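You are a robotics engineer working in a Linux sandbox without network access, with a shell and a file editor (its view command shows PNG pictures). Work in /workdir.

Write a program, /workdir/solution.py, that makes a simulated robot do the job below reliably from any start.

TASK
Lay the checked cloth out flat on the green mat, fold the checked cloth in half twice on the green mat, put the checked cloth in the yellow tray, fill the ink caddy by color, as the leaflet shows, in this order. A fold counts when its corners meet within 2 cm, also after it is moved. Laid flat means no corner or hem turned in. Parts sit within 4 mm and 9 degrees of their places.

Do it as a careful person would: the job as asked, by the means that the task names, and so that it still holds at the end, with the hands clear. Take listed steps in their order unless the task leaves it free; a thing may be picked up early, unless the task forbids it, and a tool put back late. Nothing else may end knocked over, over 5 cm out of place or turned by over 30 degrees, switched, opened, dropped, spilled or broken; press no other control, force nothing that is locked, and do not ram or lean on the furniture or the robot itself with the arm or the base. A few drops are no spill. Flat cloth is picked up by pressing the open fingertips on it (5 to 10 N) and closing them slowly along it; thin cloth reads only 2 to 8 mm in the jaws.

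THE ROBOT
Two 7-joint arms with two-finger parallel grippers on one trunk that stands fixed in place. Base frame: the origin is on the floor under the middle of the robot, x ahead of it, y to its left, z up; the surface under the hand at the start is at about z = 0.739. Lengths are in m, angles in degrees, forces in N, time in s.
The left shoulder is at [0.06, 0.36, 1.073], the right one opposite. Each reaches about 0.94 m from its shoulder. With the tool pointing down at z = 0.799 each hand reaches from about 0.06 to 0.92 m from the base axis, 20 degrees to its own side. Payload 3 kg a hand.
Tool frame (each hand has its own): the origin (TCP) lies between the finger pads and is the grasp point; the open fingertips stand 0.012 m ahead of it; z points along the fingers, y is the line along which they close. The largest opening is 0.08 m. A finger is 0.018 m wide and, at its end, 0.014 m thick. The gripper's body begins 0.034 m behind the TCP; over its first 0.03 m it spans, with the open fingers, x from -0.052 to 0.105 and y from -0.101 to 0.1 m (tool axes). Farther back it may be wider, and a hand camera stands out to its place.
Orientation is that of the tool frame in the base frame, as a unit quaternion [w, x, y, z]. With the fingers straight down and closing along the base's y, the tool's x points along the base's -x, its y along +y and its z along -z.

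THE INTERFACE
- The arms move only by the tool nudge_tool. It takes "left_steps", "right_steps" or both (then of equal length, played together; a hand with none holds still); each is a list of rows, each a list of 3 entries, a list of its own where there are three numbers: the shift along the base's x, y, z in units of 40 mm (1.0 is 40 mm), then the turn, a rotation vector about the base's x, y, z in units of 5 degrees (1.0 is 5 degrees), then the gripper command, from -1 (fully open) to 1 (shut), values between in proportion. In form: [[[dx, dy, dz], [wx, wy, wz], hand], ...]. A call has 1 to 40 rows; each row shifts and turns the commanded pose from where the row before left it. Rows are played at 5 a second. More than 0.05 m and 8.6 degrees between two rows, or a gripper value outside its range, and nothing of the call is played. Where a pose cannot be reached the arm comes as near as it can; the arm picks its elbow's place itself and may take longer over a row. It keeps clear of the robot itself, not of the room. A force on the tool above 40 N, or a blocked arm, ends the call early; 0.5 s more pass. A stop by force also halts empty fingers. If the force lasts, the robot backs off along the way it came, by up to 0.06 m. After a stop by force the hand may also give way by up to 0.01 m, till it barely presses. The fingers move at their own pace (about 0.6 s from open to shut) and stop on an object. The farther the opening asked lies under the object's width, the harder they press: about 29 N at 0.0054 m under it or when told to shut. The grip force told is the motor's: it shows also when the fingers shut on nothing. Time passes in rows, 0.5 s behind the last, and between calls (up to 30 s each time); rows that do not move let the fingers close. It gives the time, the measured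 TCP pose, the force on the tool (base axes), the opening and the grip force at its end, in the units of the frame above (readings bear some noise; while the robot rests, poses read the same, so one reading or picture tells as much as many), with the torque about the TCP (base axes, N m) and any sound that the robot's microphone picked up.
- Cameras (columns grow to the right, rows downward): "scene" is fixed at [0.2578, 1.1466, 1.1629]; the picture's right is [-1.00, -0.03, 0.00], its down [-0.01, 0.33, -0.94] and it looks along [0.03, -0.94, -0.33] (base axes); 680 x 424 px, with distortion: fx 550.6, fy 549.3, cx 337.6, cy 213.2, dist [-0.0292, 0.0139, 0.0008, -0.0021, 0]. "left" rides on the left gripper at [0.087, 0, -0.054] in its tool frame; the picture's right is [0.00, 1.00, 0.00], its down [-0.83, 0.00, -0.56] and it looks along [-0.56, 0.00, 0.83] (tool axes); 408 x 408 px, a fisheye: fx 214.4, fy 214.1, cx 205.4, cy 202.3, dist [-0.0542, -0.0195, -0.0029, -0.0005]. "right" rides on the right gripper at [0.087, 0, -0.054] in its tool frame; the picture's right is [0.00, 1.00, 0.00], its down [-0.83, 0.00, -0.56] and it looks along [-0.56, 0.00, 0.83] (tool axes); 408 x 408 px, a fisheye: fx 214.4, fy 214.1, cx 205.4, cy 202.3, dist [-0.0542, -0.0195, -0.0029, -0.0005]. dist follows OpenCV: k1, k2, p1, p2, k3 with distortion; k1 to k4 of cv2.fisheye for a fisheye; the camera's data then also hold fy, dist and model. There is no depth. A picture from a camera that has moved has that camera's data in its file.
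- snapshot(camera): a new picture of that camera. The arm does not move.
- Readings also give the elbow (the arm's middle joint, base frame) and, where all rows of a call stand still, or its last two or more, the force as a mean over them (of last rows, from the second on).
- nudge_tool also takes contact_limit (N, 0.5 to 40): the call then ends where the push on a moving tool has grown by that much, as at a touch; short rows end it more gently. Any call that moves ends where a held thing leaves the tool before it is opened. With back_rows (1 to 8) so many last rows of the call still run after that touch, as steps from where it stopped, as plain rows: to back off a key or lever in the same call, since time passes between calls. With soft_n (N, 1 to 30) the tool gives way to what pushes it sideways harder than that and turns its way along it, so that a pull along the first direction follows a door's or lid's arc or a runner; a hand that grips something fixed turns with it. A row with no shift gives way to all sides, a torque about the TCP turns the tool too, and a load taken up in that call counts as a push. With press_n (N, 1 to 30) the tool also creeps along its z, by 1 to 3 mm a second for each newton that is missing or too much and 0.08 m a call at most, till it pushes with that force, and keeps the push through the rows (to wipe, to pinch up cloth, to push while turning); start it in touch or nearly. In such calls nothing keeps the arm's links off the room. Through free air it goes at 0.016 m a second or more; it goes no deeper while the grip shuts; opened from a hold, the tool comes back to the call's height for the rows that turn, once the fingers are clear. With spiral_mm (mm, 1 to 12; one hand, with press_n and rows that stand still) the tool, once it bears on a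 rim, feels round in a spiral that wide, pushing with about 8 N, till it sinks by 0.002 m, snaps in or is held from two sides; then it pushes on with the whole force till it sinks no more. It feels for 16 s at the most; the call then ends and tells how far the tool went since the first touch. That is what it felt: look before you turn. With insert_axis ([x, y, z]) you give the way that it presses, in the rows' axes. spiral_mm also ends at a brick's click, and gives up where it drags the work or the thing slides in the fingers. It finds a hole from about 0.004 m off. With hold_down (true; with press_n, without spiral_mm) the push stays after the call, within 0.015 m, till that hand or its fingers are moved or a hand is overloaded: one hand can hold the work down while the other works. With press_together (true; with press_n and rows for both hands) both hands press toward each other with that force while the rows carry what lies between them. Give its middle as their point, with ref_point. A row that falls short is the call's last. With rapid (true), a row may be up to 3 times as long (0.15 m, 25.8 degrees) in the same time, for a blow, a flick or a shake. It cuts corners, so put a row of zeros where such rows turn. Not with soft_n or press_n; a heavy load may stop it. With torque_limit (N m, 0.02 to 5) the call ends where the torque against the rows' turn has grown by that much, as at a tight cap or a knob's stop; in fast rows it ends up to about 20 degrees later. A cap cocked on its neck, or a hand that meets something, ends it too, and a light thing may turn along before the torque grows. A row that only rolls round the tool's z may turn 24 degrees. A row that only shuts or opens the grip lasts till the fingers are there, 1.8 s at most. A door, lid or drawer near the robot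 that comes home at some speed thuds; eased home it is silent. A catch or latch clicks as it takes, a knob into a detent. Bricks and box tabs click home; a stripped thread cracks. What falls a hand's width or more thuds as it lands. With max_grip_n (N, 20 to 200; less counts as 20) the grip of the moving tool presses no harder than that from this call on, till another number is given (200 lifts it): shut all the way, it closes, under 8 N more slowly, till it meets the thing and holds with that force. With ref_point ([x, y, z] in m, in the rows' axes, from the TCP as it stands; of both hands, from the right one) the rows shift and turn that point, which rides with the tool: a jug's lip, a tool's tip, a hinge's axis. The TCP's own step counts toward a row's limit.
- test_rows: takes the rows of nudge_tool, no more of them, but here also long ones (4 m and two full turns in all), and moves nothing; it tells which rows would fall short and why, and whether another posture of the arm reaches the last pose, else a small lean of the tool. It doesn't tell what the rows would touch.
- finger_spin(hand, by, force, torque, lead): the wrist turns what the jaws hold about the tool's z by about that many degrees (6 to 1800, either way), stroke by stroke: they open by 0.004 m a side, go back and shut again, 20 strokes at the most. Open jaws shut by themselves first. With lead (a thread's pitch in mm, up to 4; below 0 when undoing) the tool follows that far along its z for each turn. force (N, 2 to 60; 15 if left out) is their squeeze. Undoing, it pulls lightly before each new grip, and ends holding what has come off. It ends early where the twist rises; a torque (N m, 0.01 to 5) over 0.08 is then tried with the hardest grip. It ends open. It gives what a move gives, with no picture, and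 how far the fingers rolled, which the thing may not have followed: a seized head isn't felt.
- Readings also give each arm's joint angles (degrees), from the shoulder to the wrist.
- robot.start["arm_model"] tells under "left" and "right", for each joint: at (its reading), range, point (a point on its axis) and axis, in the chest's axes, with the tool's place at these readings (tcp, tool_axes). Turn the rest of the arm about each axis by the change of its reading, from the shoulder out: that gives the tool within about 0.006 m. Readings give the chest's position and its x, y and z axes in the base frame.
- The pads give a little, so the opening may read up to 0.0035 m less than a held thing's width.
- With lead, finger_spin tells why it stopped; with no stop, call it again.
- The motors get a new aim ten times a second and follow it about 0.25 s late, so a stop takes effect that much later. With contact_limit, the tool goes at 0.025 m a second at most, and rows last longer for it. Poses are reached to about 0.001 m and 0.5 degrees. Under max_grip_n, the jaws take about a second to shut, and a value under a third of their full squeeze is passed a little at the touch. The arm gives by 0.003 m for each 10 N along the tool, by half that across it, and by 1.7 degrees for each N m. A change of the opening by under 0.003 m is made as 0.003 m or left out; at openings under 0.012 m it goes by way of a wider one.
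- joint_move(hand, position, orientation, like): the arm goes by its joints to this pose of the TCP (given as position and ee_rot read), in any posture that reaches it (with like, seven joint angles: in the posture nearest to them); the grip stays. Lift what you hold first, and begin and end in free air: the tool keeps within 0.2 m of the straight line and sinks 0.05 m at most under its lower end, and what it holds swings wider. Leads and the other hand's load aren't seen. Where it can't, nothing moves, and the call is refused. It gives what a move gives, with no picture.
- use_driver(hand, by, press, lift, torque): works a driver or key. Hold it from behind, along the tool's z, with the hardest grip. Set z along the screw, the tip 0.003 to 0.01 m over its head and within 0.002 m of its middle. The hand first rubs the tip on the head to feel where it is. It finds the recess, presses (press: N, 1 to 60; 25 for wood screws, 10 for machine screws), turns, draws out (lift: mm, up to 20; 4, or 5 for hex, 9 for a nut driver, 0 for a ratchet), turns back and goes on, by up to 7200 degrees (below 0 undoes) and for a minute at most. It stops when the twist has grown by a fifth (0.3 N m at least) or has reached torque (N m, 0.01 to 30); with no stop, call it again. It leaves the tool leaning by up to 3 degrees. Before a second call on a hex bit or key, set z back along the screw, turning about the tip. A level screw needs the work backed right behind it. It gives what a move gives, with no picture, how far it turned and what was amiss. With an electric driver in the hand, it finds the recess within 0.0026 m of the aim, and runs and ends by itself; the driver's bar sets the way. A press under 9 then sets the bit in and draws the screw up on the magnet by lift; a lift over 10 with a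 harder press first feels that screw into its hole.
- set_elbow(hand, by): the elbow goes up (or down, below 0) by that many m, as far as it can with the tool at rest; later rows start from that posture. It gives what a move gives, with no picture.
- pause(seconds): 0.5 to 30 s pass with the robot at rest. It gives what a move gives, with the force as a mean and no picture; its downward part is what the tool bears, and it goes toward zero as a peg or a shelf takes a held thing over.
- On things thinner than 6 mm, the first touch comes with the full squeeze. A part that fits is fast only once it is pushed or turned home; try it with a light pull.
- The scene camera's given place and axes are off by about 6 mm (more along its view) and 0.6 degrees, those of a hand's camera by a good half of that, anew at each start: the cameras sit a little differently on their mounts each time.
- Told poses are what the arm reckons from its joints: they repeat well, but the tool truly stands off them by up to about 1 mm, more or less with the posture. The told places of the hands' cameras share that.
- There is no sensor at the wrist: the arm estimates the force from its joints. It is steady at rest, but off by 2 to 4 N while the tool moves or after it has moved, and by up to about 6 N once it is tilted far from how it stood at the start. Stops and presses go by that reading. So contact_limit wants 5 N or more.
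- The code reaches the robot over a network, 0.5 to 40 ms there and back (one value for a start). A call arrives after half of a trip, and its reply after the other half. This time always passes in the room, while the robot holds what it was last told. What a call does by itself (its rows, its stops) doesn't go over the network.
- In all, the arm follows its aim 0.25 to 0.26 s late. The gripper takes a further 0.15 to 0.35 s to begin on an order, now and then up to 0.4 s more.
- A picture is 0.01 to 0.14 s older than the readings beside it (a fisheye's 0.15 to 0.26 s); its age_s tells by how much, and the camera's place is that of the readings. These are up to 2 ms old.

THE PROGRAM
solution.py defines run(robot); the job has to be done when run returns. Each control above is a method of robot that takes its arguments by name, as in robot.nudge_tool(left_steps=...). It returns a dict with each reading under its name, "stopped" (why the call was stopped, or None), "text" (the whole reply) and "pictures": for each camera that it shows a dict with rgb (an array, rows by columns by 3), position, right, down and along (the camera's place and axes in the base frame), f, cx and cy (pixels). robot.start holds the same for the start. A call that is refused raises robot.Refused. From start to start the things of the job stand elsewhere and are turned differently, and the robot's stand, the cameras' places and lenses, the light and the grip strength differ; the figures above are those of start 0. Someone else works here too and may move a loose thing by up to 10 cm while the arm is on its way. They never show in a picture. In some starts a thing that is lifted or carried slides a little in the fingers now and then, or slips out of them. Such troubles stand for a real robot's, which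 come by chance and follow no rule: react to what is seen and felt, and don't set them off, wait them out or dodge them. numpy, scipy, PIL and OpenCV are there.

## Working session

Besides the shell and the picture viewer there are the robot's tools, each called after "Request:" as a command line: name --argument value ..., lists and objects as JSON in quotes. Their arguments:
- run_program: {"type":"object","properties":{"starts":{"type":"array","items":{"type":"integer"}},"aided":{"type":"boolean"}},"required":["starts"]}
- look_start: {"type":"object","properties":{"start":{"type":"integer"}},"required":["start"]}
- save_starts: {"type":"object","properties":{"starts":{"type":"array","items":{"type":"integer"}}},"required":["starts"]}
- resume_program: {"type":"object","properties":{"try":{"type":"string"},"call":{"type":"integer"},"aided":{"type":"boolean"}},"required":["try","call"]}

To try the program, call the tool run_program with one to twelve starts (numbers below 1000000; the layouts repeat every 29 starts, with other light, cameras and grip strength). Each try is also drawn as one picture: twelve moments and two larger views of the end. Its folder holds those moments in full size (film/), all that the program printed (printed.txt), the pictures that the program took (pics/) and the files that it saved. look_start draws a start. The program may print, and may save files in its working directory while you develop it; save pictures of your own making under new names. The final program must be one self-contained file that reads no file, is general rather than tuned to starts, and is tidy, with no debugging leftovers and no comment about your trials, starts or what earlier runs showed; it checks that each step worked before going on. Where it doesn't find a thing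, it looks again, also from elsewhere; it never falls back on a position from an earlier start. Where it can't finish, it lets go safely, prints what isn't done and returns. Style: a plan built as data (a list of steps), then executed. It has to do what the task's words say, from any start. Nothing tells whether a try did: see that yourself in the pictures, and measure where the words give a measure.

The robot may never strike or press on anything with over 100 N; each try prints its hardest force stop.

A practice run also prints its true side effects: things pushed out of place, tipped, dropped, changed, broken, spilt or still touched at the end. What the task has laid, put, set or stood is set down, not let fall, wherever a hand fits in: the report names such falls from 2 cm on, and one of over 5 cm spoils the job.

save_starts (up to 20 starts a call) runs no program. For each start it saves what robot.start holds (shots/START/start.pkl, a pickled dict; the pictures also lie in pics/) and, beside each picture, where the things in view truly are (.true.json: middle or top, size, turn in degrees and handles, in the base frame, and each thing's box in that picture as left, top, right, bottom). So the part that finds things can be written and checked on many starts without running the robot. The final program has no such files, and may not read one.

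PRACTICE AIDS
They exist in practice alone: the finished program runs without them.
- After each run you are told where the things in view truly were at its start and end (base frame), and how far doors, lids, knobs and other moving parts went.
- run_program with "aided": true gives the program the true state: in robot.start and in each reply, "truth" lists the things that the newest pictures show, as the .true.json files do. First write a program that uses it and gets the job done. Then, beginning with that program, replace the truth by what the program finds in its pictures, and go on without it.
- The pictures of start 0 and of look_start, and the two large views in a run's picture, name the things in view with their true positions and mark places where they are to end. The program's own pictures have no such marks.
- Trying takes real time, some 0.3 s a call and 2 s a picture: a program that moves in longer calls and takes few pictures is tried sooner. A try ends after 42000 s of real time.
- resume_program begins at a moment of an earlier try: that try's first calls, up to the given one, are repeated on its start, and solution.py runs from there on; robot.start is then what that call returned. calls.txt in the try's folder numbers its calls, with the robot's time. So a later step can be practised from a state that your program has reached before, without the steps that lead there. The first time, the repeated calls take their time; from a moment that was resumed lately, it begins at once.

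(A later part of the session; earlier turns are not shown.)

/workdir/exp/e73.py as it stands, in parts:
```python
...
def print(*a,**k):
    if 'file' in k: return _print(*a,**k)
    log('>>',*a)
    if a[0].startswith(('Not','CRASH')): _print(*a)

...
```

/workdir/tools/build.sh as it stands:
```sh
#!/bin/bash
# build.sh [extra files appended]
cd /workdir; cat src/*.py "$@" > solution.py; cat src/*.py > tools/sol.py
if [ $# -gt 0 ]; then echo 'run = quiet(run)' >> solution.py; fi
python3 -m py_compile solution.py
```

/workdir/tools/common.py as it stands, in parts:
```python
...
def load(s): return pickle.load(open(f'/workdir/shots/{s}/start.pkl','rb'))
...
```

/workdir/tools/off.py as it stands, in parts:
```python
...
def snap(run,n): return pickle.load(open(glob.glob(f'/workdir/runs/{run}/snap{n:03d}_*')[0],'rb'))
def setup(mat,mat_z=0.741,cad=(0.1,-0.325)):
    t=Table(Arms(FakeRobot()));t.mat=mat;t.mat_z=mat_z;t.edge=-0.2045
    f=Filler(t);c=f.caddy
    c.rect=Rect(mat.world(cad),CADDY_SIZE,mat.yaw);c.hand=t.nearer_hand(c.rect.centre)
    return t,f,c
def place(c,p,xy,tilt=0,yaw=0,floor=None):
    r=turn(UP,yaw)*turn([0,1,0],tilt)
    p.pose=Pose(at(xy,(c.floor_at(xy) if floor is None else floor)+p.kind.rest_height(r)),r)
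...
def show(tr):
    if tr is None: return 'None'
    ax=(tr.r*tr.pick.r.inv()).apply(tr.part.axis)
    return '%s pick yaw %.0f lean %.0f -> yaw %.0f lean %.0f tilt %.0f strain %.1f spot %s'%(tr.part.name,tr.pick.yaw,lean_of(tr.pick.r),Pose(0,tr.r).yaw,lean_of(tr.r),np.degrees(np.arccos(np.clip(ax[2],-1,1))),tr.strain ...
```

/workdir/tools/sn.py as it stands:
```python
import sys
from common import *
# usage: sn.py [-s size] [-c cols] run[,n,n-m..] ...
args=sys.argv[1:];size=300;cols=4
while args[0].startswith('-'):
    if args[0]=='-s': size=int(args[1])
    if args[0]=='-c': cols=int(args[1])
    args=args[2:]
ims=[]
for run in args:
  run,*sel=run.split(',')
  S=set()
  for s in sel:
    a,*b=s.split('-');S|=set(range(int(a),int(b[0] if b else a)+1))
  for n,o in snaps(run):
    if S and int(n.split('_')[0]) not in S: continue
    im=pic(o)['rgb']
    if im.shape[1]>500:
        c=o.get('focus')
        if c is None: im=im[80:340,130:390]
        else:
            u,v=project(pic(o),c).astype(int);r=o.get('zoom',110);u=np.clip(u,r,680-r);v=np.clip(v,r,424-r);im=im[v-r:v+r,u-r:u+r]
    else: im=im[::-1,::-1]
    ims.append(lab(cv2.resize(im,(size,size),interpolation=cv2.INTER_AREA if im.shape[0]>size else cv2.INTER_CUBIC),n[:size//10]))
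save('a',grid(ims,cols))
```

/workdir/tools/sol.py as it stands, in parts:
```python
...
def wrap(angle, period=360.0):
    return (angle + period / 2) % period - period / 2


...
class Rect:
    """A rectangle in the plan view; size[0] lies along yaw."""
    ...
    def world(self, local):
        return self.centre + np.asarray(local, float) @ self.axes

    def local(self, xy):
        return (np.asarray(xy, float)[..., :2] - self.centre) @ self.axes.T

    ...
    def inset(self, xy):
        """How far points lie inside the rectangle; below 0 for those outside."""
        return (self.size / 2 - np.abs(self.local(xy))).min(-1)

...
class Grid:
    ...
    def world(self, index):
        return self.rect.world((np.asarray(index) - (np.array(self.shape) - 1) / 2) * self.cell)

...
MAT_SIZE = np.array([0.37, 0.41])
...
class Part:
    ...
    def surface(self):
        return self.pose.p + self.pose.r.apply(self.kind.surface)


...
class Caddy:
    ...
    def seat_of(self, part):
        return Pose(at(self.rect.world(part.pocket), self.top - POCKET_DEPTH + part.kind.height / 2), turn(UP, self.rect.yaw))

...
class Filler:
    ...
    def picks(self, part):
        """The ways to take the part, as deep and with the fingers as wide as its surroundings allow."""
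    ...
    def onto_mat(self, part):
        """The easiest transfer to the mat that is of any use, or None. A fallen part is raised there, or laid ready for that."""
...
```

```bash
cd /workdir && tail -40 runs/134_start269/log.txt | cut -c1-220; cat tools/off.py; ls runs/134_start269 | head -80 | tr '\n' ' '
```

```text
    seated blue refill True 0.67 cad 0.49
648 c494 #184 parts [1,-1,0] tilt 90/90 [-1,-1,0] [-1,0,0] [-1,-1,0] [-1,0,-1] [-2,-1,-1] [-2,1,-1]
>> Trouble: the fingers find no way to the yellow refill
656 c496 caddy [97,-326] 0.50
    seated pink refill True 0.52 cad 0.50
    seated blue refill True 0.69 cad 0.50
663 c504 caddy [97,-326] 0.50
    seated pink refill True 0.53 cad 0.50
    seated blue refill True 0.66 cad 0.50
684 c530 #200 parts [2,0,0] tilt 90/90 [-1,0,0] [-1,1,0] [0,-1,0] [-1,0,-1] [-1,-2,-1] [-2,2,-1]
>> Trouble: the fingers find no way to the yellow refill
692 c532 caddy [97,-326] 0.50
    seated pink refill True 0.48 cad 0.50
    seated blue refill True 0.65 cad 0.50
699 c540 caddy [97,-326] 0.49
    seated pink refill True 0.51 cad 0.49
    seated blue refill True 0.65 cad 0.49
744 c584 #225 parts [1,-1,0] tilt 90/90 [-1,-1,0] [0,0,0] [-2,-1,0] [-2,0,-1] [-2,-1,-1] [-2,1,-1]
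>> Trouble: the fingers find no way to the yellow refill
748 c586 caddy [98,-327] 0.49
    seated pink refill True 0.50 cad 0.49
    seated blue refill True 0.68 cad 0.49
755 c594 caddy [97,-326] 0.50
    seated pink refill True 0.53 cad 0.50
    seated blue refill True 0.66 cad 0.50
776 c620 #241 parts [2,-1,0] tilt 90/90 [-1,-1,0] [-1,0,0] [-1,-1,0] [-2,0,-1] [-2,-2,-1] [-2,1,-1]
>> Trouble: the fingers find no way to the yellow refill
785 c622 caddy [97,-326] 0.50
    seated pink refill True 0.49 cad 0.50
    seated blue refill True 0.66 cad 0.50
792 c630 caddy [97,-327] 0.49
    seated pink refill True 0.52 cad 0.49
    seated blue refill True 0.65 cad 0.49
839 c674 #266 parts [2,-1,0] tilt 90/90 [0,-1,0] [0,0,0] [0,-1,0] [-1,0,-1] [-1,0,-1] [-1,1,-1]
>> Trouble: the fingers find no way to the yellow refill
845 c676 caddy [97,-327] 0.50
    seated pink refill True 0.48 cad 0.50
    seated blue refill True 0.65 cad 0.50
>> Done: take the hands clear
>> Not done: fill the ink caddy by colour
import sys,glob,pickle,numpy as np
from sol import *
import sol
np.set_printoptions(precision=3,suppress=True,linewidth=160)
class FakeRobot:
    def __init__(s): s.start={'chest position':[0,0,1.073]}
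def snap(run,n): return pickle.load(open(glob.glob(f'/workdir/runs/{run}/snap{n:03d}_*')[0],'rb'))
def setup(mat,mat_z=0.741,cad=(0.1,-0.325)):
    t=Table(Arms(FakeRobot()));t.mat=mat;t.mat_z=mat_z;t.edge=-0.2045
    f=Filler(t);c=f.caddy
    c.rect=Rect(mat.world(cad),CADDY_SIZE,mat.yaw);c.hand=t.nearer_hand(c.rect.centre)
    return t,f,c
def place(c,p,xy,tilt=0,yaw=0,floor=None):
    r=turn(UP,yaw)*turn([0,1,0],tilt)
    p.pose=Pose(at(xy,(c.floor_at(xy) if floor is None else floor)+p.kind.rest_height(r)),r)
def lean_of(r): return np.degrees(np.arcsin(-r.apply([1,0,0])[2]))
def show(tr):
    if tr is None: return 'None'
    ax=(tr.r*tr.pick.r.inv()).apply(tr.part.axis)
    return '%s pick yaw %.0f lean %.0f -> yaw %.0f lean %.0f tilt %.0f strain %.1f spot %s'%(tr.part.name,tr.pick.yaw,lean_of(tr.pick.r),Pose(0,tr.r).yaw,lean_of(tr.r),np.degrees(np.arccos(np.clip(ax[2],-1,1))),tr.strain,tr.spot)
calls.txt film film.png log.txt moves.txt pics printed.txt snap001_l_survey.find_mat.pkl snap002_r_survey.find_mat.pkl snap003_r__sv.survey.pkl snap004_r__sv.survey.pkl snap005_r__sv.survey.pkl snap006_r__sv.survey.pkl snap007_l__sv.survey.pkl snap008_l__sv.survey.pkl snap009_l__sv.survey.pkl snap010_l__sv.survey.pkl snap011_r_survey.find_edge.pkl snap012_l_find.look.pkl snap013_s_slide.pkl snap014_l_find.look.pkl snap015_l_look_at_mat.look.pkl snap016_l_look_at_mat.look.pkl snap017_s_slide.pkl snap018_l_look_at_mat.look.pkl snap019_l_look_at_mat.look.pkl snap020_l_look_at_mat.look.pkl snap021_l_look_at_mat.look.pkl snap022_l_attempt.fold_once.pkl snap023_r_attempt.fold_once.pkl snap024_s_pinch.pkl snap025_l_fold_once._dr.pkl snap026_r_fold_once._dr.pkl snap027_s_lift.pkl snap028_l_fold_once._dr.pkl snap029_r_fold_once._dr.pkl snap030_s_lift.pkl snap031_s_let_go.pkl snap032_s_pat.pkl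 snap033_l_look_at_folded.look.pkl snap034_l_look_at_folded.look.pkl snap035_l_look_at_folded.look.pkl snap036_l_look_at_folded.look.pkl snap037_s_slide.pkl snap038_l_over_edge.look.pkl snap039_s_take_overhang.pkl snap040_l_fold_again._t.pkl snap041_s_fold_again.pkl snap042_l_look_at_folded.look.pkl snap043_l_stow.find_tray.pkl snap044_l_stow.find_tray.pkl snap045_l_look_at_folded.look.pkl snap046_s_slide.pkl snap047_l_over_edge.look.pkl snap048_s_take_overhang.pkl snap049_l_stow._t.pkl snap050_l_attempt.stow.pkl snap051_s_stow.pkl snap052_l_is_stowed.find_tray.pkl snap053_l_is_stowed.look.pkl snap054_r_fill.find.pkl snap055_r_fill.fit_camera.pkl snap056_r_fill.fit_camera.pkl snap057_r_fill.fit_camera.pkl snap058_r_fill.fit_camera.pkl snap059_r_fill.fit_camera.pkl snap060_r_seen_in_pockets.find.pkl snap061_r_take_stock.find_parts.pkl snap062_r_take_stock.find_parts.pkl snap063_r_take_stock.find_parts.pkl snap064_r_take_stock.find_parts.pkl snap065_r_take_stock.find_parts.pkl snap066_r_take_stock.find_parts.pkl snap067_r_take_stock.find_parts.pkl snap068_r_take_stock.find_parts.pkl snap069_r_take_stock.find_parts.pkl snap070_r_take.view.pkl snap071_r_insert.view.pkl snap072_r_note_seated.view.pkl snap073_r_take.view.pkl 
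```

```bash
cd /workdir && grep -n "LEAFLET_SLOPE" src/*.py; grep -n "" runs/134_start269/log.txt | sed -n '1,200p' | grep -n -i -B6 -A12 "slip\|not in the fingers" | cut -c1-200 | head -60; ls runs/134_start269/film; cd tools; python3 - <<'E'
from off import *
o=snap('134_start269',266)
print(o.keys())
for t in o['truth']: print(t)
E
```

```text
src/40_table.py:39:LEAFLET_SLOPE = 1.7
src/40_table.py:168:        excess = (x - MAT_SIZE[0] / 2 - (corners[:, 2] - self.z) / LEAFLET_SLOPE).max() + 0.02
src/63_heap.py:14:        return ((x - z / LEAFLET_SLOPE).max() < MAT_SIZE[0] / 2 and not np.any((y < -0.21) & (z < 0.07))
src/80_caddy.py:60:                               at(self.rect.world(slope + [foot, 0.0]), self.table.z + LEAFLET_SLOPE * slope[:, 0]),
42-42:350 c220 #70 pink refill True [1,-1,0] 0.80 0.57 yaw -44 lean -0
43-43:    seated pink refill True 0.45 cad 0.59
44-44:369 c233 #73 blue refill True [0,0,0] 0.58 0.69 yaw 77 lean -0
45-45:    seated blue refill True 0.63 cad 0.57
46-46:388 c247 #76 yellow refill True [-1,0,0] 0.63 0.69 yaw 2 lean -7
47-47:   !! 399.4 insert.move.glide stopped in row 1 (right hand): the held thing left the tool; the commanded pose is now the measured one
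48:48:>> Trouble: the yellow refill is not in the fingers as it should be
49-49:408 c262 caddy [96,-326] 0.50
50-50:    seated pink refill True 0.51 cad 0.50
51-51:    seated blue refill True 0.70 cad 0.50
52-52:414 c270 caddy [97,-325] 0.50
53-53:    seated pink refill True 0.53 cad 0.50
54-54:    seated blue refill True 0.67 cad 0.50
55-55:435 c296 #93 yellow refill False [-338,-96,19] tilt 0/90 -0.93 0.01 yaw 3 lean -12
56-56:461 c314 #102 parts [2,0,1] tilt 88/90 [0,0,0] [-1,0,0] [0,0,0] [-2,-1,-1] [-1,-1,-1] [-1,1,-1]
57-57:>> Trouble: the fingers find no way to the yellow refill
58-58:465 c316 caddy [97,-326] 0.50
59-59:    seated pink refill True 0.52 cad 0.50
60-60:    seated blue refill True 0.66 cad 0.50
00_0s.png
01_48s.png
02_80s.png
03_122s.png
04_162s.png
05_230s.png
06_283s.png
07_399s.png
08_493s.png
09_609s.png
10_711s.png
11_854s.png
dict_keys(['stopped', 'text', 'taken', 'truth', 'pictures', 'tool', 'opening', 'mount', 'clock', 'table'])
{'name': 'checked cloth', 'centre': [0.645, 0.41, 0.76], 'corners': [[0.731, 0.461, 0.763], [0.582, 0.477, 0.762], [0.567, 0.347, 0.749], [0.676, 0.333, 0.749]], 'top_z': 0.783, 'own_corners': [[0.567, 0.347, 0.749], [0.567, 0.354, 0.755], [0.57, 0.348, 0.755], [0.578, 0.35, 0.751]], 'lies_open': 0.24}
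{'name': 'green mat', 'top': [0.494, 0.043, 0.746], 'size': [0.41, 0.37], 'yaw': -88.0}
{'name': 'yellow tray', 'top': [0.642, 0.406, 0.748], 'size': [0.189, 0.189], 'yaw': -98.0}
{'name': 'pink ink cube', 'centre': [0.347, -0.26, 0.755], 'size': [0.033, 0.033, 0.021], 'yaw': -90.0, 'tilt': 0, 'foot_top_z': [0.744, 0.765]}
{'name': 'pink dauber', 'centre': [0.471, -0.352, 0.77], 'size': [0.028, 0.028, 0.052], 'yaw': -20.0, 'tilt': 0, 'foot_top_z': [0.744, 0.796]}
{'name': 'pink ink refill', 'centre': [0.654, -0.224, 0.787], 'size': [0.022, 0.022, 0.06], 'yaw': -113.0, 'tilt': 0, 'foot_top_z': [0.757, 0.817]}
{'name': 'yellow ink cube', 'centre': [0.337, -0.377, 0.755], 'size': [0.033, 0.033, 0.021], 'yaw': -72.0, 'tilt': 0, 'foot_top_z': [0.744, 0.765]}
{'name': 'yellow dauber', 'centre': [0.403, -0.217, 0.77], 'size': [0.028, 0.028, 0.052], 'yaw': -149.0, 'tilt': 0, 'foot_top_z': [0.744, 0.796]}
{'name': 'yellow ink refill', 'centre': [0.723, -0.264, 0.755], 'size': [0.022, 0.022, 0.06], 'yaw': -107.0, 'tilt': 90, 'foot_top_z': [0.742, 0.769]}
{'name': 'blue ink cube', 'centre': [0.346, -0.193, 0.755], 'size': [0.033, 0.033, 0.021], 'yaw': -11.0, 'tilt': 0, 'foot_top_z': [0.744, 0.765]}
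{'name': 'blue dauber', 'centre': [0.47, -0.271, 0.77], 'size': [0.028, 0.028, 0.052], 'yaw': -74.0, 'tilt': 0, 'foot_top_z': [0.744, 0.796]}
{'name': 'blue ink refill', 'centre': [0.658, -0.33, 0.787], 'size': [0.022, 0.022, 0.06], 'yaw': -157.0, 'tilt': 0, 'foot_top_z': [0.757, 0.817]}
{'name': 'yellow tray', 'centre': [0.642, 0.406, 0.758], 'size': [0.195, 0.195, 0.028], 'yaw': -98.0, 'tilt': 0, 'foot_top_z': [0.744, 0.772]}
{'name': 'oak ink caddy', 'centre': [0.603, -0.279, 0.755], 'size': [0.17, 0.158, 0.022], 'yaw': -88.0, 'tilt': 0, 'foot_top_z': [0.744, 0.766]}
{'name': 'folded blue baby t-shirt', 'centre': [0.467, 0.636, 0.773], 'corners': [[0.535, 0.561, 0.782], [0.552, 0.701, 0.778], [0.375, 0.687, 0.776], [0.382, 0.577, 0.777]], 'top_z': 0.783}
{'name': 'folded blue baby t-shirt', 'centre': [0.462, 0.63, 0.754], 'corners': [[0.551, 0.578, 0.758], [0.549, 0.691, 0.76], [0.372, 0.685, 0.758], [0.374, 0.575, 0.757]], 'top_z': 0.764}
```

```bash
cd /workdir && cat src/40_table.py
```

```text
# ---------------------------------------------------------------- colours

def greenness(rgb):
    red, green, blue = np.moveaxis(rgb, -1, 0)
    return np.where(green > 0.95 * blue, (green - red) / (green + red + 12), 0.0)


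def redness(rgb):
    red, green, blue = np.moveaxis(rgb, -1, 0)
    return (red - green - np.maximum(green - blue, 0)) / (red + green + 12)


def yellowness(rgb):
    red, green, blue = np.moveaxis(rgb, -1, 0)
    return (np.minimum(red, green) - blue - 0.5 * np.abs(red - green)) / (green + blue + 12)


def blueness(rgb):
    red, green, blue = np.moveaxis(rgb, -1, 0)
    return np.where(blue > green, (blue - red) / (blue + red + 12), 0.0)


def without_cast(rgb, bare_table):
    """The colours rescaled so that the bare table, which covers much of the given mask, is grey."""
    samples = rgb[bare_table]
    if len(samples) < 30:
        return rgb
    paleness = samples.min(1)
    pale = samples[paleness >= np.percentile(paleness, 60)]
    unclipped = pale[pale.max(1) < 250]
    white = np.median(unclipped if len(unclipped) > 0.2 * len(pale) else pale, 0) + 1
    return rgb * (white.mean() / white)


# ---------------------------------------------------------------- table and mat

MAT_SIZE = np.array([0.37, 0.41])
MAT_THICKNESS = 0.002
LEAFLET_SLOPE = 1.7


def rough_mat(pictures):
    """The mat's place from its green, or None where too little of it shows."""
    grid = Grid(Rect(np.array([0.62, 0.0]), np.array([1.0, 2.0]), 0.0), 0.005)
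    green, other = np.zeros(grid.shape, bool), np.zeros(grid.shape, bool)
    for picture in pictures:
        rgb, seen = picture.colours(at(grid.xy, ROUGH_TABLE_Z))
        green |= seen & (greenness(rgb) > 0.15)
        other |= seen & ~grid.closed(redness(rgb) > 0.2, 0.02)
    patches = grid.patches(grid.opened(green, 0.01), 0.4 * MAT_SIZE.prod())
    if not patches:
        return None
    votes = cv2.GaussianBlur(np.where(patches[0], 1.0, -1.0 * other), (0, 0), 1.0)
    spots = Grid(Rect(np.zeros(2), MAT_SIZE, 0.0), 0.005).xy
    box = Rect.around(grid.xy[patches[0]]).seen_along(0)

    def placed(v):
        return Rect(box.centre + v[:2] / 100, MAT_SIZE, box.yaw + v[2])

    return placed(minimize(lambda v: -grid.read(votes, placed(v).world(spots)).mean(), np.zeros(3),
                           method="Nelder-Mead", options={"initial_simplex": np.vstack([np.zeros(3), np.eye(3)])}).x)


def mat_edge_pixels(picture):
    """Where the mat's green meets the bare table, to a fraction of a pixel."""
    rgb = cv2.GaussianBlur(picture.rgb, (0, 0), 0.8)
    green = ndimage.binary_opening(greenness(rgb) > 0.13, iterations=2)
    spoilt = ndimage.binary_dilation((redness(rgb) > 0.2) | (picture.clear == 0), iterations=7)
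    rim = np.argwhere(green & ~ndimage.binary_erosion(green) & ~spoilt)
    outward = -np.stack(np.gradient(ndimage.gaussian_filter(green * 1.0, 2.5)), -1)[tuple(rim.T)]
    outward /= np.maximum(np.linalg.norm(outward, axis=1, keepdims=True), 1e-9)
    steps = np.linspace(-3.5, 4.5, 17)
    profile = ndimage.map_coordinates(rgb[..., 0], (rim + steps[:, None, None] * outward).T, order=1)
    dark, light = profile[:, :1], profile[:, -1:]
    rise = np.clip((profile - dark) / np.maximum(light - dark, 1), 0, 1)
    edge = rim + outward * (steps[-1] + 0.25 - 0.5 * rise.sum(1, keepdims=True))
    return edge[light[:, 0] > 1.8 * dark[:, 0], ::-1]


class Table:
    """Knows where the mat lies and how high, and brings the hands and their cameras about over it."""

    def __init__(self, arms):
        self.arms = arms
        self.mat = self.edge = None
        self.mat_z = ROUGH_TABLE_Z + MAT_THICKNESS

    @property
    def z(self):
        return self.mat_z - MAT_THICKNESS

    def shortfall(self, hand, spots, r):
        """How much reach the hand lacks to work at all the spots with this orientation."""
        poses = [on_tips(xy, self.mat_z + height, r) for xy in spots for height in (0.0, 0.1)]
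        return max(0.018 - self.arms.reserve(hand, *poses), 0.0)

    def leaning(self, hand, spots, yaw, lean=0.0):
        """The orientation along yaw, as near to the given lean as lets the hand work at all the spots."""
        leans = sorted(range(-40, 23, 2), key=lambda other: abs(other - lean))
        return min((facing(yaw, other) for other in leans), key=lambda r: self.shortfall(hand, spots, r))

    def stance(self, spots, yaws, hands=HANDS):
        """The hand that suits work at the spots best, and its orientation at each: along one of the yaws or against it."""
        def strain(option):
            hand, rs = option
            twist = max(abs(self.arms.twist(hand, on_tips(xy, self.z, r))) for xy, r in zip(spots, rs))
            distance = np.linalg.norm(np.mean(spots, 0) - self.arms.shoulder[hand][:2])
            return (max(200 * self.shortfall(hand, [xy], r) + 8 * (1 + r.apply(UP)[2]) for xy, r in zip(spots, rs))
                    + (twist / 150) ** 2 + abs(distance - 0.5))

        return min(((hand, [self.leaning(hand, [xy], yaw + flip) for xy in spots])
                    for hand, yaw, flip in product(hands, yaws, (0, 180))), key=strain)

    def rest_pose(self, hand, clear_of):
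        """A place for an idle hand, up and well to its own side of the given point."""
        aside = np.clip(SIDE[hand] * clear_of[1] + 0.42, 0.30, 0.85)
        xy = np.array([0.38, SIDE[hand] * aside])
        return Pose(at(xy, self.z + 0.27), facing(self.arms.bearing(hand, xy)))

    def make_room(self, hand, xy):
        """Takes the other hand out of the way of work at xy, unless it holds something."""
        other = OTHER[hand]
        now, rest = self.arms.pose(other), self.rest_pose(other, xy)
        if self.arms.asked_opening[other] and SIDE[other] * (rest.p[1] - now.p[1]) > 0.07:
            self.travel({other: rest})

    def withdraw(self):
        self.travel({hand: self.rest_pose(hand, self.mat.centre) for hand in HANDS}, FULL_OPENING, clearance=0.15)

    def hands_clear(self):
        return all(self.arms.pose(hand).p[2] > self.z + 0.15 for hand in HANDS)

    def travel(self, goals, opening=None, clearance=0.11, speed=0.24):
        """Takes hands to their goals, keeping that high over the table on the way."""
        def lifted(pose):
            return pose.raised(max(0.0, self.z + clearance - pose.p[2]))

        arms = self.arms
        if any(arms.pose(hand).p[2] < self.z + clearance - 0.01 for hand in goals):
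            arms.move({hand: lifted(arms.pose(hand)) for hand in goals}, speed, within=0.01)
        for hand, goal in goals.items():
            if arms.asked_opening[hand] and arms.is_wound_up(hand, self.way_to(hand, lifted(goal))):
                self.unwind(hand)
            for pose in self.way_to(hand, lifted(goal))[:-1]:
                arms.move({hand: pose}, speed, within=0.02)
        arms.move({hand: lifted(pose) for hand, pose in goals.items()}, speed, opening, within=0.008)
        if any(pose.p[2] < self.z + clearance for pose in goals.values()):
            arms.move(goals, min(speed, 0.15))

    def unwind(self, hand):
        ahead = Pose(at(self.arms.shoulder[hand][:2] + [0.44, 0.0], self.z + 0.3), facing(0))
        self.make_room(hand, ahead.p)
        self.arms.glide({hand: Pose(ahead.p, self.arms.pose(hand).r)})
        self.arms.unwind(hand, ahead)

    def way_to(self, hand, goal):
        """The poses that lead to the goal. Where the straight way leaves the arm's reach, the hand turns at an easy distance."""
        arms, start = self.arms, self.arms.pose(hand)
        if arms.reserve(hand, *(arms.between(hand, start, goal, share) for share in np.linspace(0.1, 0.9, 9))) >= 0:
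            return [goal]
        easy = arms.shoulder[hand][:2] + 0.55 * heading(arms.bearing(hand, (start.p + goal.p) / 2))
        return [Pose(at(easy, max(start.p[2], goal.p[2])), r) for r in (start.r, goal.r)] + [goal]

    def short_of_leaflet(self, pose):
        """The pose, drawn back as far as it takes to keep the gripper off the leaflet, which leans behind the mat."""
        corners = pose.p + pose.r.apply(BODY_CORNERS)
        x, y = self.mat.local(corners).T
        excess = (x - MAT_SIZE[0] / 2 - (corners[:, 2] - self.z) / LEAFLET_SLOPE).max() + 0.02
        return pose.shifted(at(self.mat.axes[0], 0) * -excess) if excess > 0 and y.min() < 0.19 else pose

    def look_from(self, hand, pose):
        pose = self.arms.within_reach(hand, self.short_of_leaflet(pose))
        self.make_room(hand, pose.p)
        self.travel({hand: pose}, FULL_OPENING if self.arms.asked_opening[hand] else 0.0)
        return self.arms.picture(hand)

    def look_at(self, hand, xy, height, yaw=None, lean=-12.0):
        """A picture of the spot xy from about that height."""
        yaw = self.arms.bearing(hand, xy) if yaw is None else yaw
        eye = at(xy - heading(yaw) * 0.05 * height, self.z + height)
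        poses = [Pose(eye - r.apply(CAMERA), r) for r in (facing(yaw, lean + more) for more in (0, 7, 14))]
        return self.look_from(hand, max(poses, key=lambda pose: min(self.arms.reserve(hand, pose), 0.02)))

    def nearer_hand(self, xy):
        return min(HANDS, key=lambda hand: abs(np.linalg.norm(xy - self.arms.shoulder[hand][:2]) - 0.45))

    def find_mat(self):
        arms = self.arms
        pictures = [arms.picture(hand) for hand in HANDS]
        for aside in (0.22, 0.6, None):
            self.mat = rough_mat(pictures)
            if self.mat is not None:
                return
            if aside is not None:
                self.travel({h: Pose(np.array([0.45, aside * SIDE[h], 1.15]), facing(0)) for h in HANDS})
                pictures += [arms.picture(hand) for hand in HANDS]
        raise Trouble("the green mat is not to be seen")

    def survey(self):
        """Finds the mat, feels its height, and learns from its edges how the cameras sit on the hands."""
        self.find_mat()
        feeler = self.nearer_hand(self.mat.centre)
        views = {}
        for hand in (OTHER[feeler], feeler):
            bearing = self.arms.bearing(hand, self.mat.centre)
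            views[hand] = [self.look_at(hand, self.mat.centre, height, bearing + swing * SIDE[hand], lean)
                           for height, swing, lean in ((0.24, 50, -20), (0.32, 0, -10), (0.18, -30, 5),
                                                       (0.22, -100, -15))]
        self.fit_cameras(views, height_felt=False)
        self.feel_mat(feeler, views[feeler])
        self.fit_cameras(views, height_felt=True)
        self.find_edge()

    def find_edge(self):
        """Finds how far before the mat's middle the table ends."""
        spot = self.mat.world([-MAT_SIZE[0] / 2, 0.0])
        band = Grid(Rect(spot - self.mat.axes[0] * 0.045, np.array([0.08, 0.36]), self.mat.yaw), 0.001)
        rgb, seen = plan_view([self.look_at(self.nearer_hand(spot), spot, 0.22, self.mat.yaw)], band, self.z)
        rise = np.percentile(np.gradient(rgb.min(-1), axis=0) * seen, 65, axis=1)
        self.edge = self.mat.local(band.xy[ndimage.gaussian_filter1d(rise, 1.0).argmax(), 0])[0]

    def feel_mat(self, hand, pictures):
        grid = Grid(self.mat, 0.005)
        rgb, _ = plan_view(pictures, grid, self.mat_z)
        room = ndimage.distance_transform_edt(np.pad(grid.closed(greenness(rgb) > 0.12, 0.005), 1))[1:-1, 1:-1]
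        spot = grid.world(np.unravel_index(room.argmax(), room.shape))
        pose = Pose(at(spot, self.mat_z + FINGERTIP), facing(self.arms.pose(hand).yaw))
        self.travel({hand: pose.raised(0.018)}, opening=0.02)
        if not self.arms.touch_down(hand, pose.raised(-0.02)):
            raise Trouble("the mat is not where it was seen")
        self.mat_z = self.arms.pose(hand).p[2] - FINGERTIP
        self.arms.lift([hand], 0.1)

    def fit_cameras(self, views, height_felt):
        edges = {hand: [mat_edge_pixels(picture) for picture in views[hand]] for hand in HANDS}

        def unpack(v):
            mat = Rect(self.mat.centre + v[:2] * 0.01, MAT_SIZE + v[4] * 0.001, self.mat.yaw + v[2])
            z = self.mat_z + (0.0 if height_felt else v[3] * 0.01)
            return mat, z, dict(zip(HANDS, v[5:].reshape(2, 6) * MOUNT_SPREAD))

        def misses(v):
            mat, z, mounts = unpack(v)
            out = []
            for hand in HANDS:
                for picture, pixels in zip(views[hand], edges[hand]):
                    picture.remount(mounts[hand])
                    points = picture.on_level(pixels, z)
                    pixel_size = ((points - picture.eye) ** 2).sum(1) / (picture.eye[2] - z) / picture.focal[0]
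                    out.append(mat.inset(points) / pixel_size)
            return np.concatenate(out)

        v = np.zeros(17)
        for gate, scale in ((15.0, 2.0), (2.0, 0.4)):
            near = np.abs(misses(v)) < gate
            if near.sum() < 600:
                raise Trouble("the mat's edges are not to be made out")
            v = least_squares(lambda v: np.r_[misses(v)[near], 0.3 * v], v, loss="soft_l1", f_scale=scale).x
        self.mat, self.mat_z, self.arms.mount = unpack(v)
```

View /workdir/runs/134_start269/film.png

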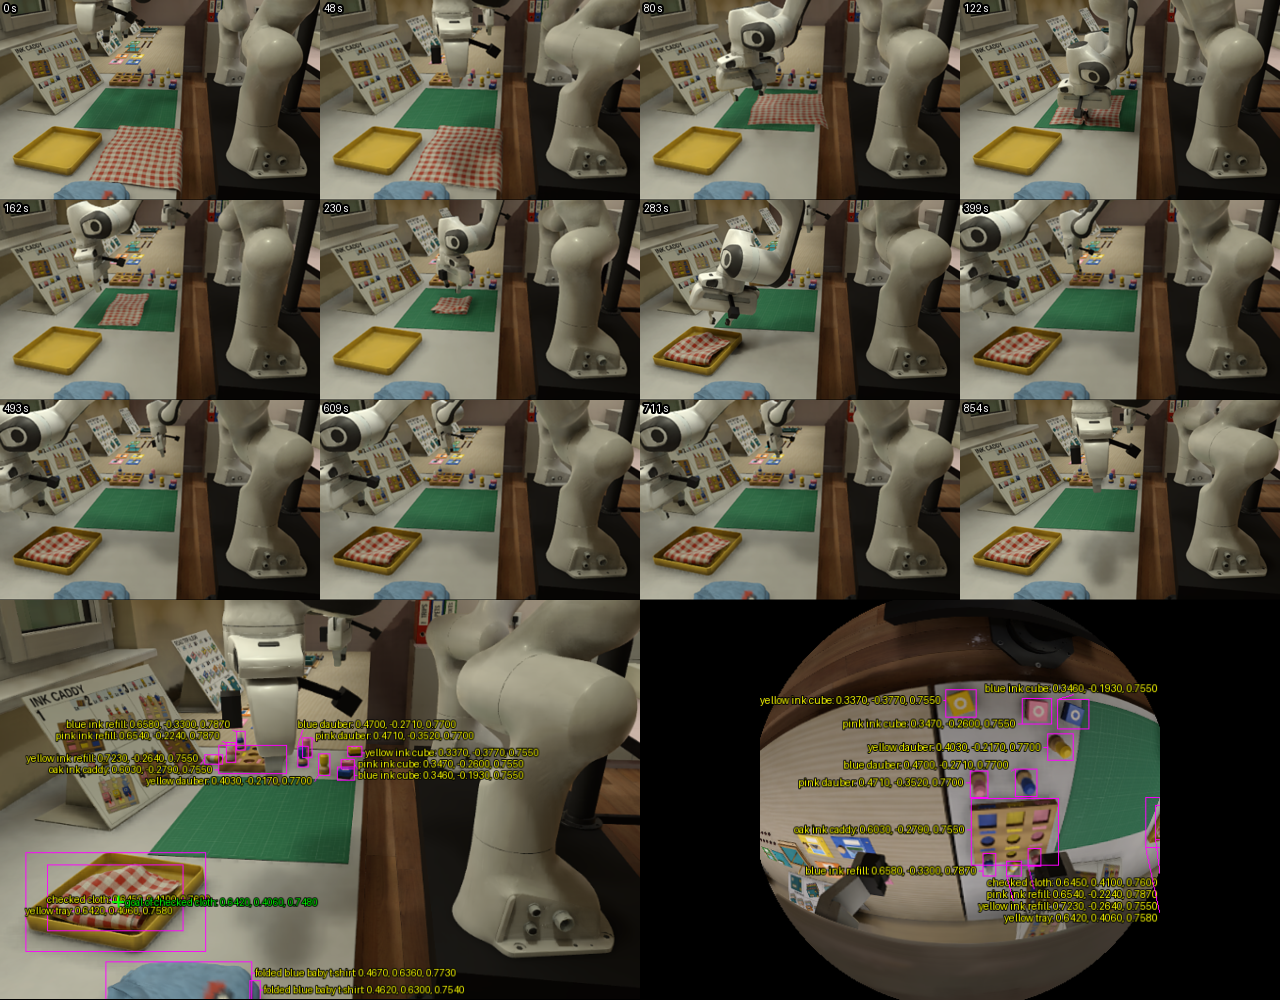

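```bash
cd /workdir && ls runs/134_start269 | grep -E "snap(07[6-9]|0[89][0-9]|10[0-3])" | tr '\n' ' '; cd tools; python3 sn.py -s 408 -c 3 134_start269,77 134_start269,78 134_start269,99 134_start269,100 134_start269,101 134_start269,98
```

```text
snap076_r_take.view.pkl snap077_r_insert.view.pkl snap078_r_seen_in_pockets.find.pkl snap079_r_is_filled.seen_in_pockets.pkl snap080_r_is_filled.seen_in_pockets.pkl snap081_r_seen_in_pockets.find.pkl snap082_r_is_filled.seen_in_pockets.pkl snap083_r_is_filled.seen_in_pockets.pkl snap084_r_find_parts.revisit.pkl snap085_r_find_parts.revisit.pkl snap086_r_find_parts.revisit.pkl snap087_r_find_parts.revisit.pkl snap088_r_find_parts.revisit.pkl snap089_r_find_parts.revisit.pkl snap090_r_find_parts.revisit.pkl snap091_r_find_parts.revisit.pkl snap092_r_find_parts.revisit.pkl snap093_r_find_parts.revisit.pkl snap094_r_take_stock.find_parts.pkl snap095_r_take_stock.find_parts.pkl snap096_r_take_stock.find_parts.pkl snap097_r_take_stock.find_parts.pkl snap098_r_take_stock.find_parts.pkl snap099_r_take_stock.find_parts.pkl snap100_r_take_stock.find_parts.pkl snap101_r_take_stock.find_parts.pkl snap102_r_take_stock.find_parts.pkl snap103_r_seen_in_pockets.find.pkl 
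```

View /workdir/v/a.png

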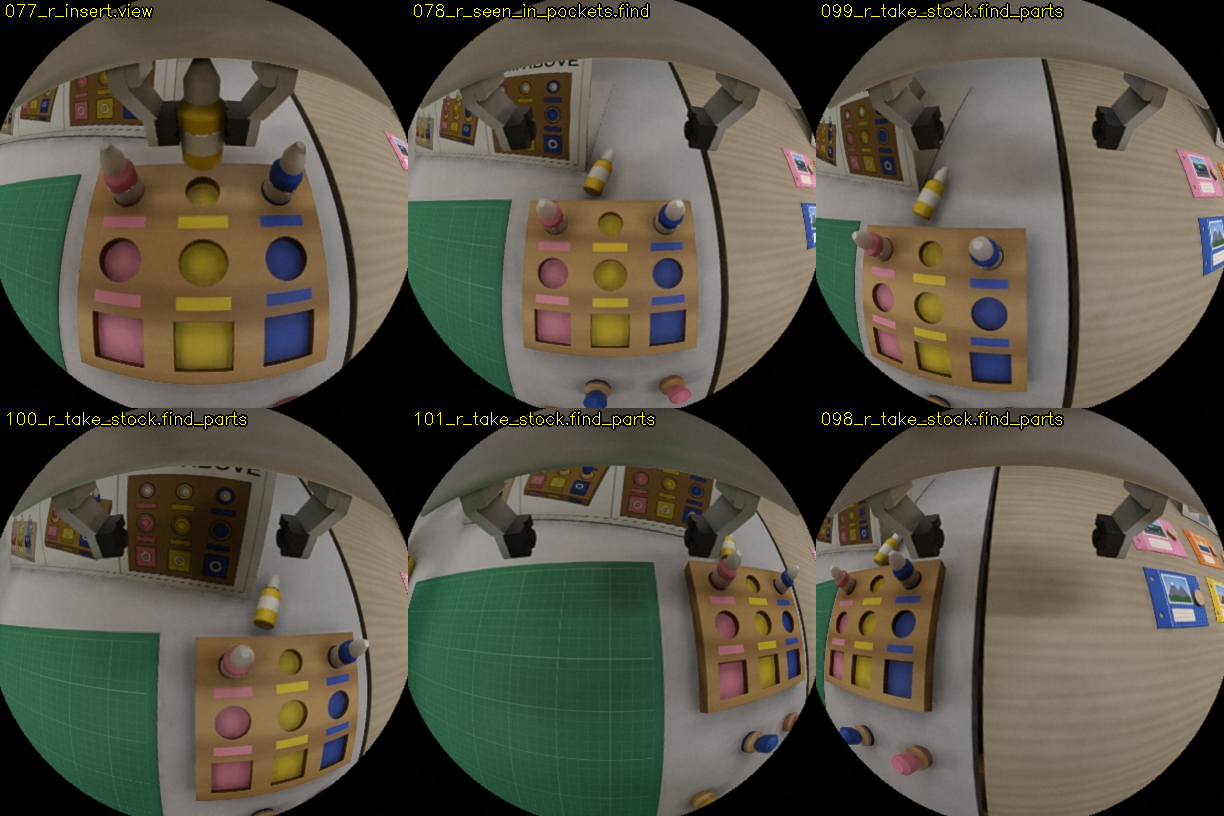

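```bash
cd /workdir && tools/build.sh && cd tools && cat > t269.py <<'E'
from off import *
mat=Rect(np.array([0.494,0.043]),MAT_SIZE,2.0)
t,f,c=setup(mat,0.746,(0.097,-0.326))
P=c.parts
for p,xy in zip(P[3:],[(0.471,-0.352),(0.403,-0.217),(0.47,-0.271),(0.347,-0.26),(0.337,-0.377),(0.346,-0.193)]): place(c,p,np.array(xy))
y=P[1];place(c,y,np.array([0.723,-0.264]),90,-17)
for seated in ([0,2],[0],[2],[]):
    for k in (0,2): P[k].pose=None
    c.seated=[P[k] for k in seated]
    for p in c.seated: p.pose=c.seat_of(p)
    print(seated,len(f.picks(y)),show(f.onto_mat(y)))
# share solvable behind the caddy with no seated parts
rng=np.random.default_rng(0);res={}
for kind in (1,4,7):
  ok=n=0;bad=[]
  p=P[kind];old=p.pose;y.pose=None
  while n<120:
    loc=np.array([rng.uniform(0.08,0.15),rng.uniform(-0.1,0.1)]);yaw=rng.uniform(0,360)
    place(c,p,c.rect.world(loc),90,yaw,t.z)
    if c.rect.inset(p.surface()).max()>0: continue
    n+=1
    if f.picks(p): ok+=1
    else: bad.append(int(abs(wrap(yaw,180))))
  print(p.name,ok,n,sorted(bad));p.pose=old
E
python3 t269.py
```

```text
[0, 2] 0 None
[0] 0 None
[2] 0 None
[] 2 yellow refill pick yaw -17 lean 14 -> yaw -145 lean 12 tilt 92 strain 79.1 spot [ 0.487 -0.057]
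yellow refill 43 120 [23, 24, 25, 26, 26, 27, 30, 31, 31, 37, 37, 38, 39, 39, 39, 39, 39, 39, 40, 41, 42, 44, 44, 44, 44, 45, 45, 48, 48, 48, 49, 50, 50, 51, 52, 53, 54, 56, 56, 58, 59, 60, 60, 60, 60, 61, 61, 61, 62, 62, 63, 63, 63, 64, 64, 64, 64, 65, 65, 68, 68, 70, 70, 71, 72, 72, 75, 75, 76, 76, 76, 77, 78, 80, 80, 81, 83]
yellow dauber 53 120 [22, 23, 23, 25, 25, 27, 28, 30, 31, 31, 31, 32, 32, 33, 36, 38, 38, 39, 39, 40, 40, 41, 43, 44, 44, 46, 46, 47, 48, 48, 50, 50, 51, 51, 52, 53, 53, 54, 55, 55, 57, 57, 58, 59, 60, 62, 62, 63, 64, 64, 64, 66, 67, 67, 67, 68, 68, 71, 71, 73, 75, 75, 75, 76, 77, 80, 81]
yellow cube 8 120 [6, 8, 10, 11, 11, 11, 13, 13, 13, 14, 14, 16, 18, 19, 19, 19, 20, 21, 22, 22, 22, 24, 24, 25, 26, 28, 29, 30, 31, 31, 32, 32, 33, 33, 35, 36, 37, 37, 37, 37, 38, 38, 38, 39, 40, 40, 42, 43, 44, 45, 45, 45, 46, 47, 48, 48, 48, 49, 49, 49, 50, 50, 51, 52, 53, 54, 54, 54, 54, 54, 54, 55, 55, 56, 57, 57, 58, 58, 58, 59, 60, 62, 62, 63, 63, 64, 67, 67, 68, 69, 70, 72, 72, 72, 73, 74, 74, 74, 74, 77, 77, 82, 82, 82, 84, 85, 86, 86, 87, 87, 87, 87]
```

```bash
cd /workdir/tools && cat oc.py | head -30; python3 - <<'E'
import json,glob,numpy as np
from sol import *
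for s in range(29):
    d={}
    for f in glob.glob(f'/workdir/shots/{s}/pics/*.true.json'):
        j=json.load(open(f))
        for t in (j if isinstance(j,list) else j.get('things',j.get('truth',[]))): d[t['name']]=t
    m=d.get('green mat');l=[v for k,v in d.items() if 'leaflet' in k]
    if m and l:
        mat=Rect(np.array(m['top'][:2]),MAT_SIZE,wrap(m['yaw']+90,180))
        l=l[0]
        if s==0: print(l)
        p=l.get('middle',l.get('centre'))
        print(s,(mat.local(p)*1000).round(),end='; ')
E
```

```text
from off import *
import re,os
L=lambda f:pickle.load(open(f,'rb'))
def P(o):
    return Picture(list(o['pictures'].values())[0],Pose(o['tool'][0],Rotation.from_quat(o['tool'][1])),o['opening'],o['mount'])
def table_of(o):
    cen,size,yaw,z=o['table'];t=Table(Arms(FakeRobot()));t.mat=Rect(cen,size,yaw);t.mat_z=z;t.edge=-0.2045;return t
def cloth(f): return [t for t in L(f)['truth'] if t['name']=='checked cloth'][0]
def runs(lo,hi=999):
    for d in sorted(glob.glob('/workdir/runs/*_start*')):
        run=os.path.basename(d)
        if lo<=int(run[:3])<=hi and int(run.split('start')[1])%29 not in (4,15,20,6,27): yield run,d,sorted(glob.glob(d+'/snap*.pkl'))
{'name': 'ink caddy leaflet', 'centre': [0.772, -0.036, 0.872], 'size': [0.42, 0.193, 0.265], 'yaw': -104.0, 'tilt': 0, 'foot_top_z': [0.739, 1.005], 'box': [1, 219, 161, 366]}
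0 [ 341. -140.]; 5 [ 343. -187.]; 6 [ 352. -145.]; 8 [ 353. -106.]; 9 [ 336. -122.]; 10 [ 330. -141.]; 11 [342. -62.]; 12 [343. -79.]; 13 [354. -80.]; 17 [ 329. -202.]; 18 [ 328. -186.]; 19 [ 341. -169.]; 20 [334. -56.]; 24 [ 314. -190.]; 25 [ 299. -191.]; 26 [ 360. -137.]; 27 [ 337. -160.]; 
```

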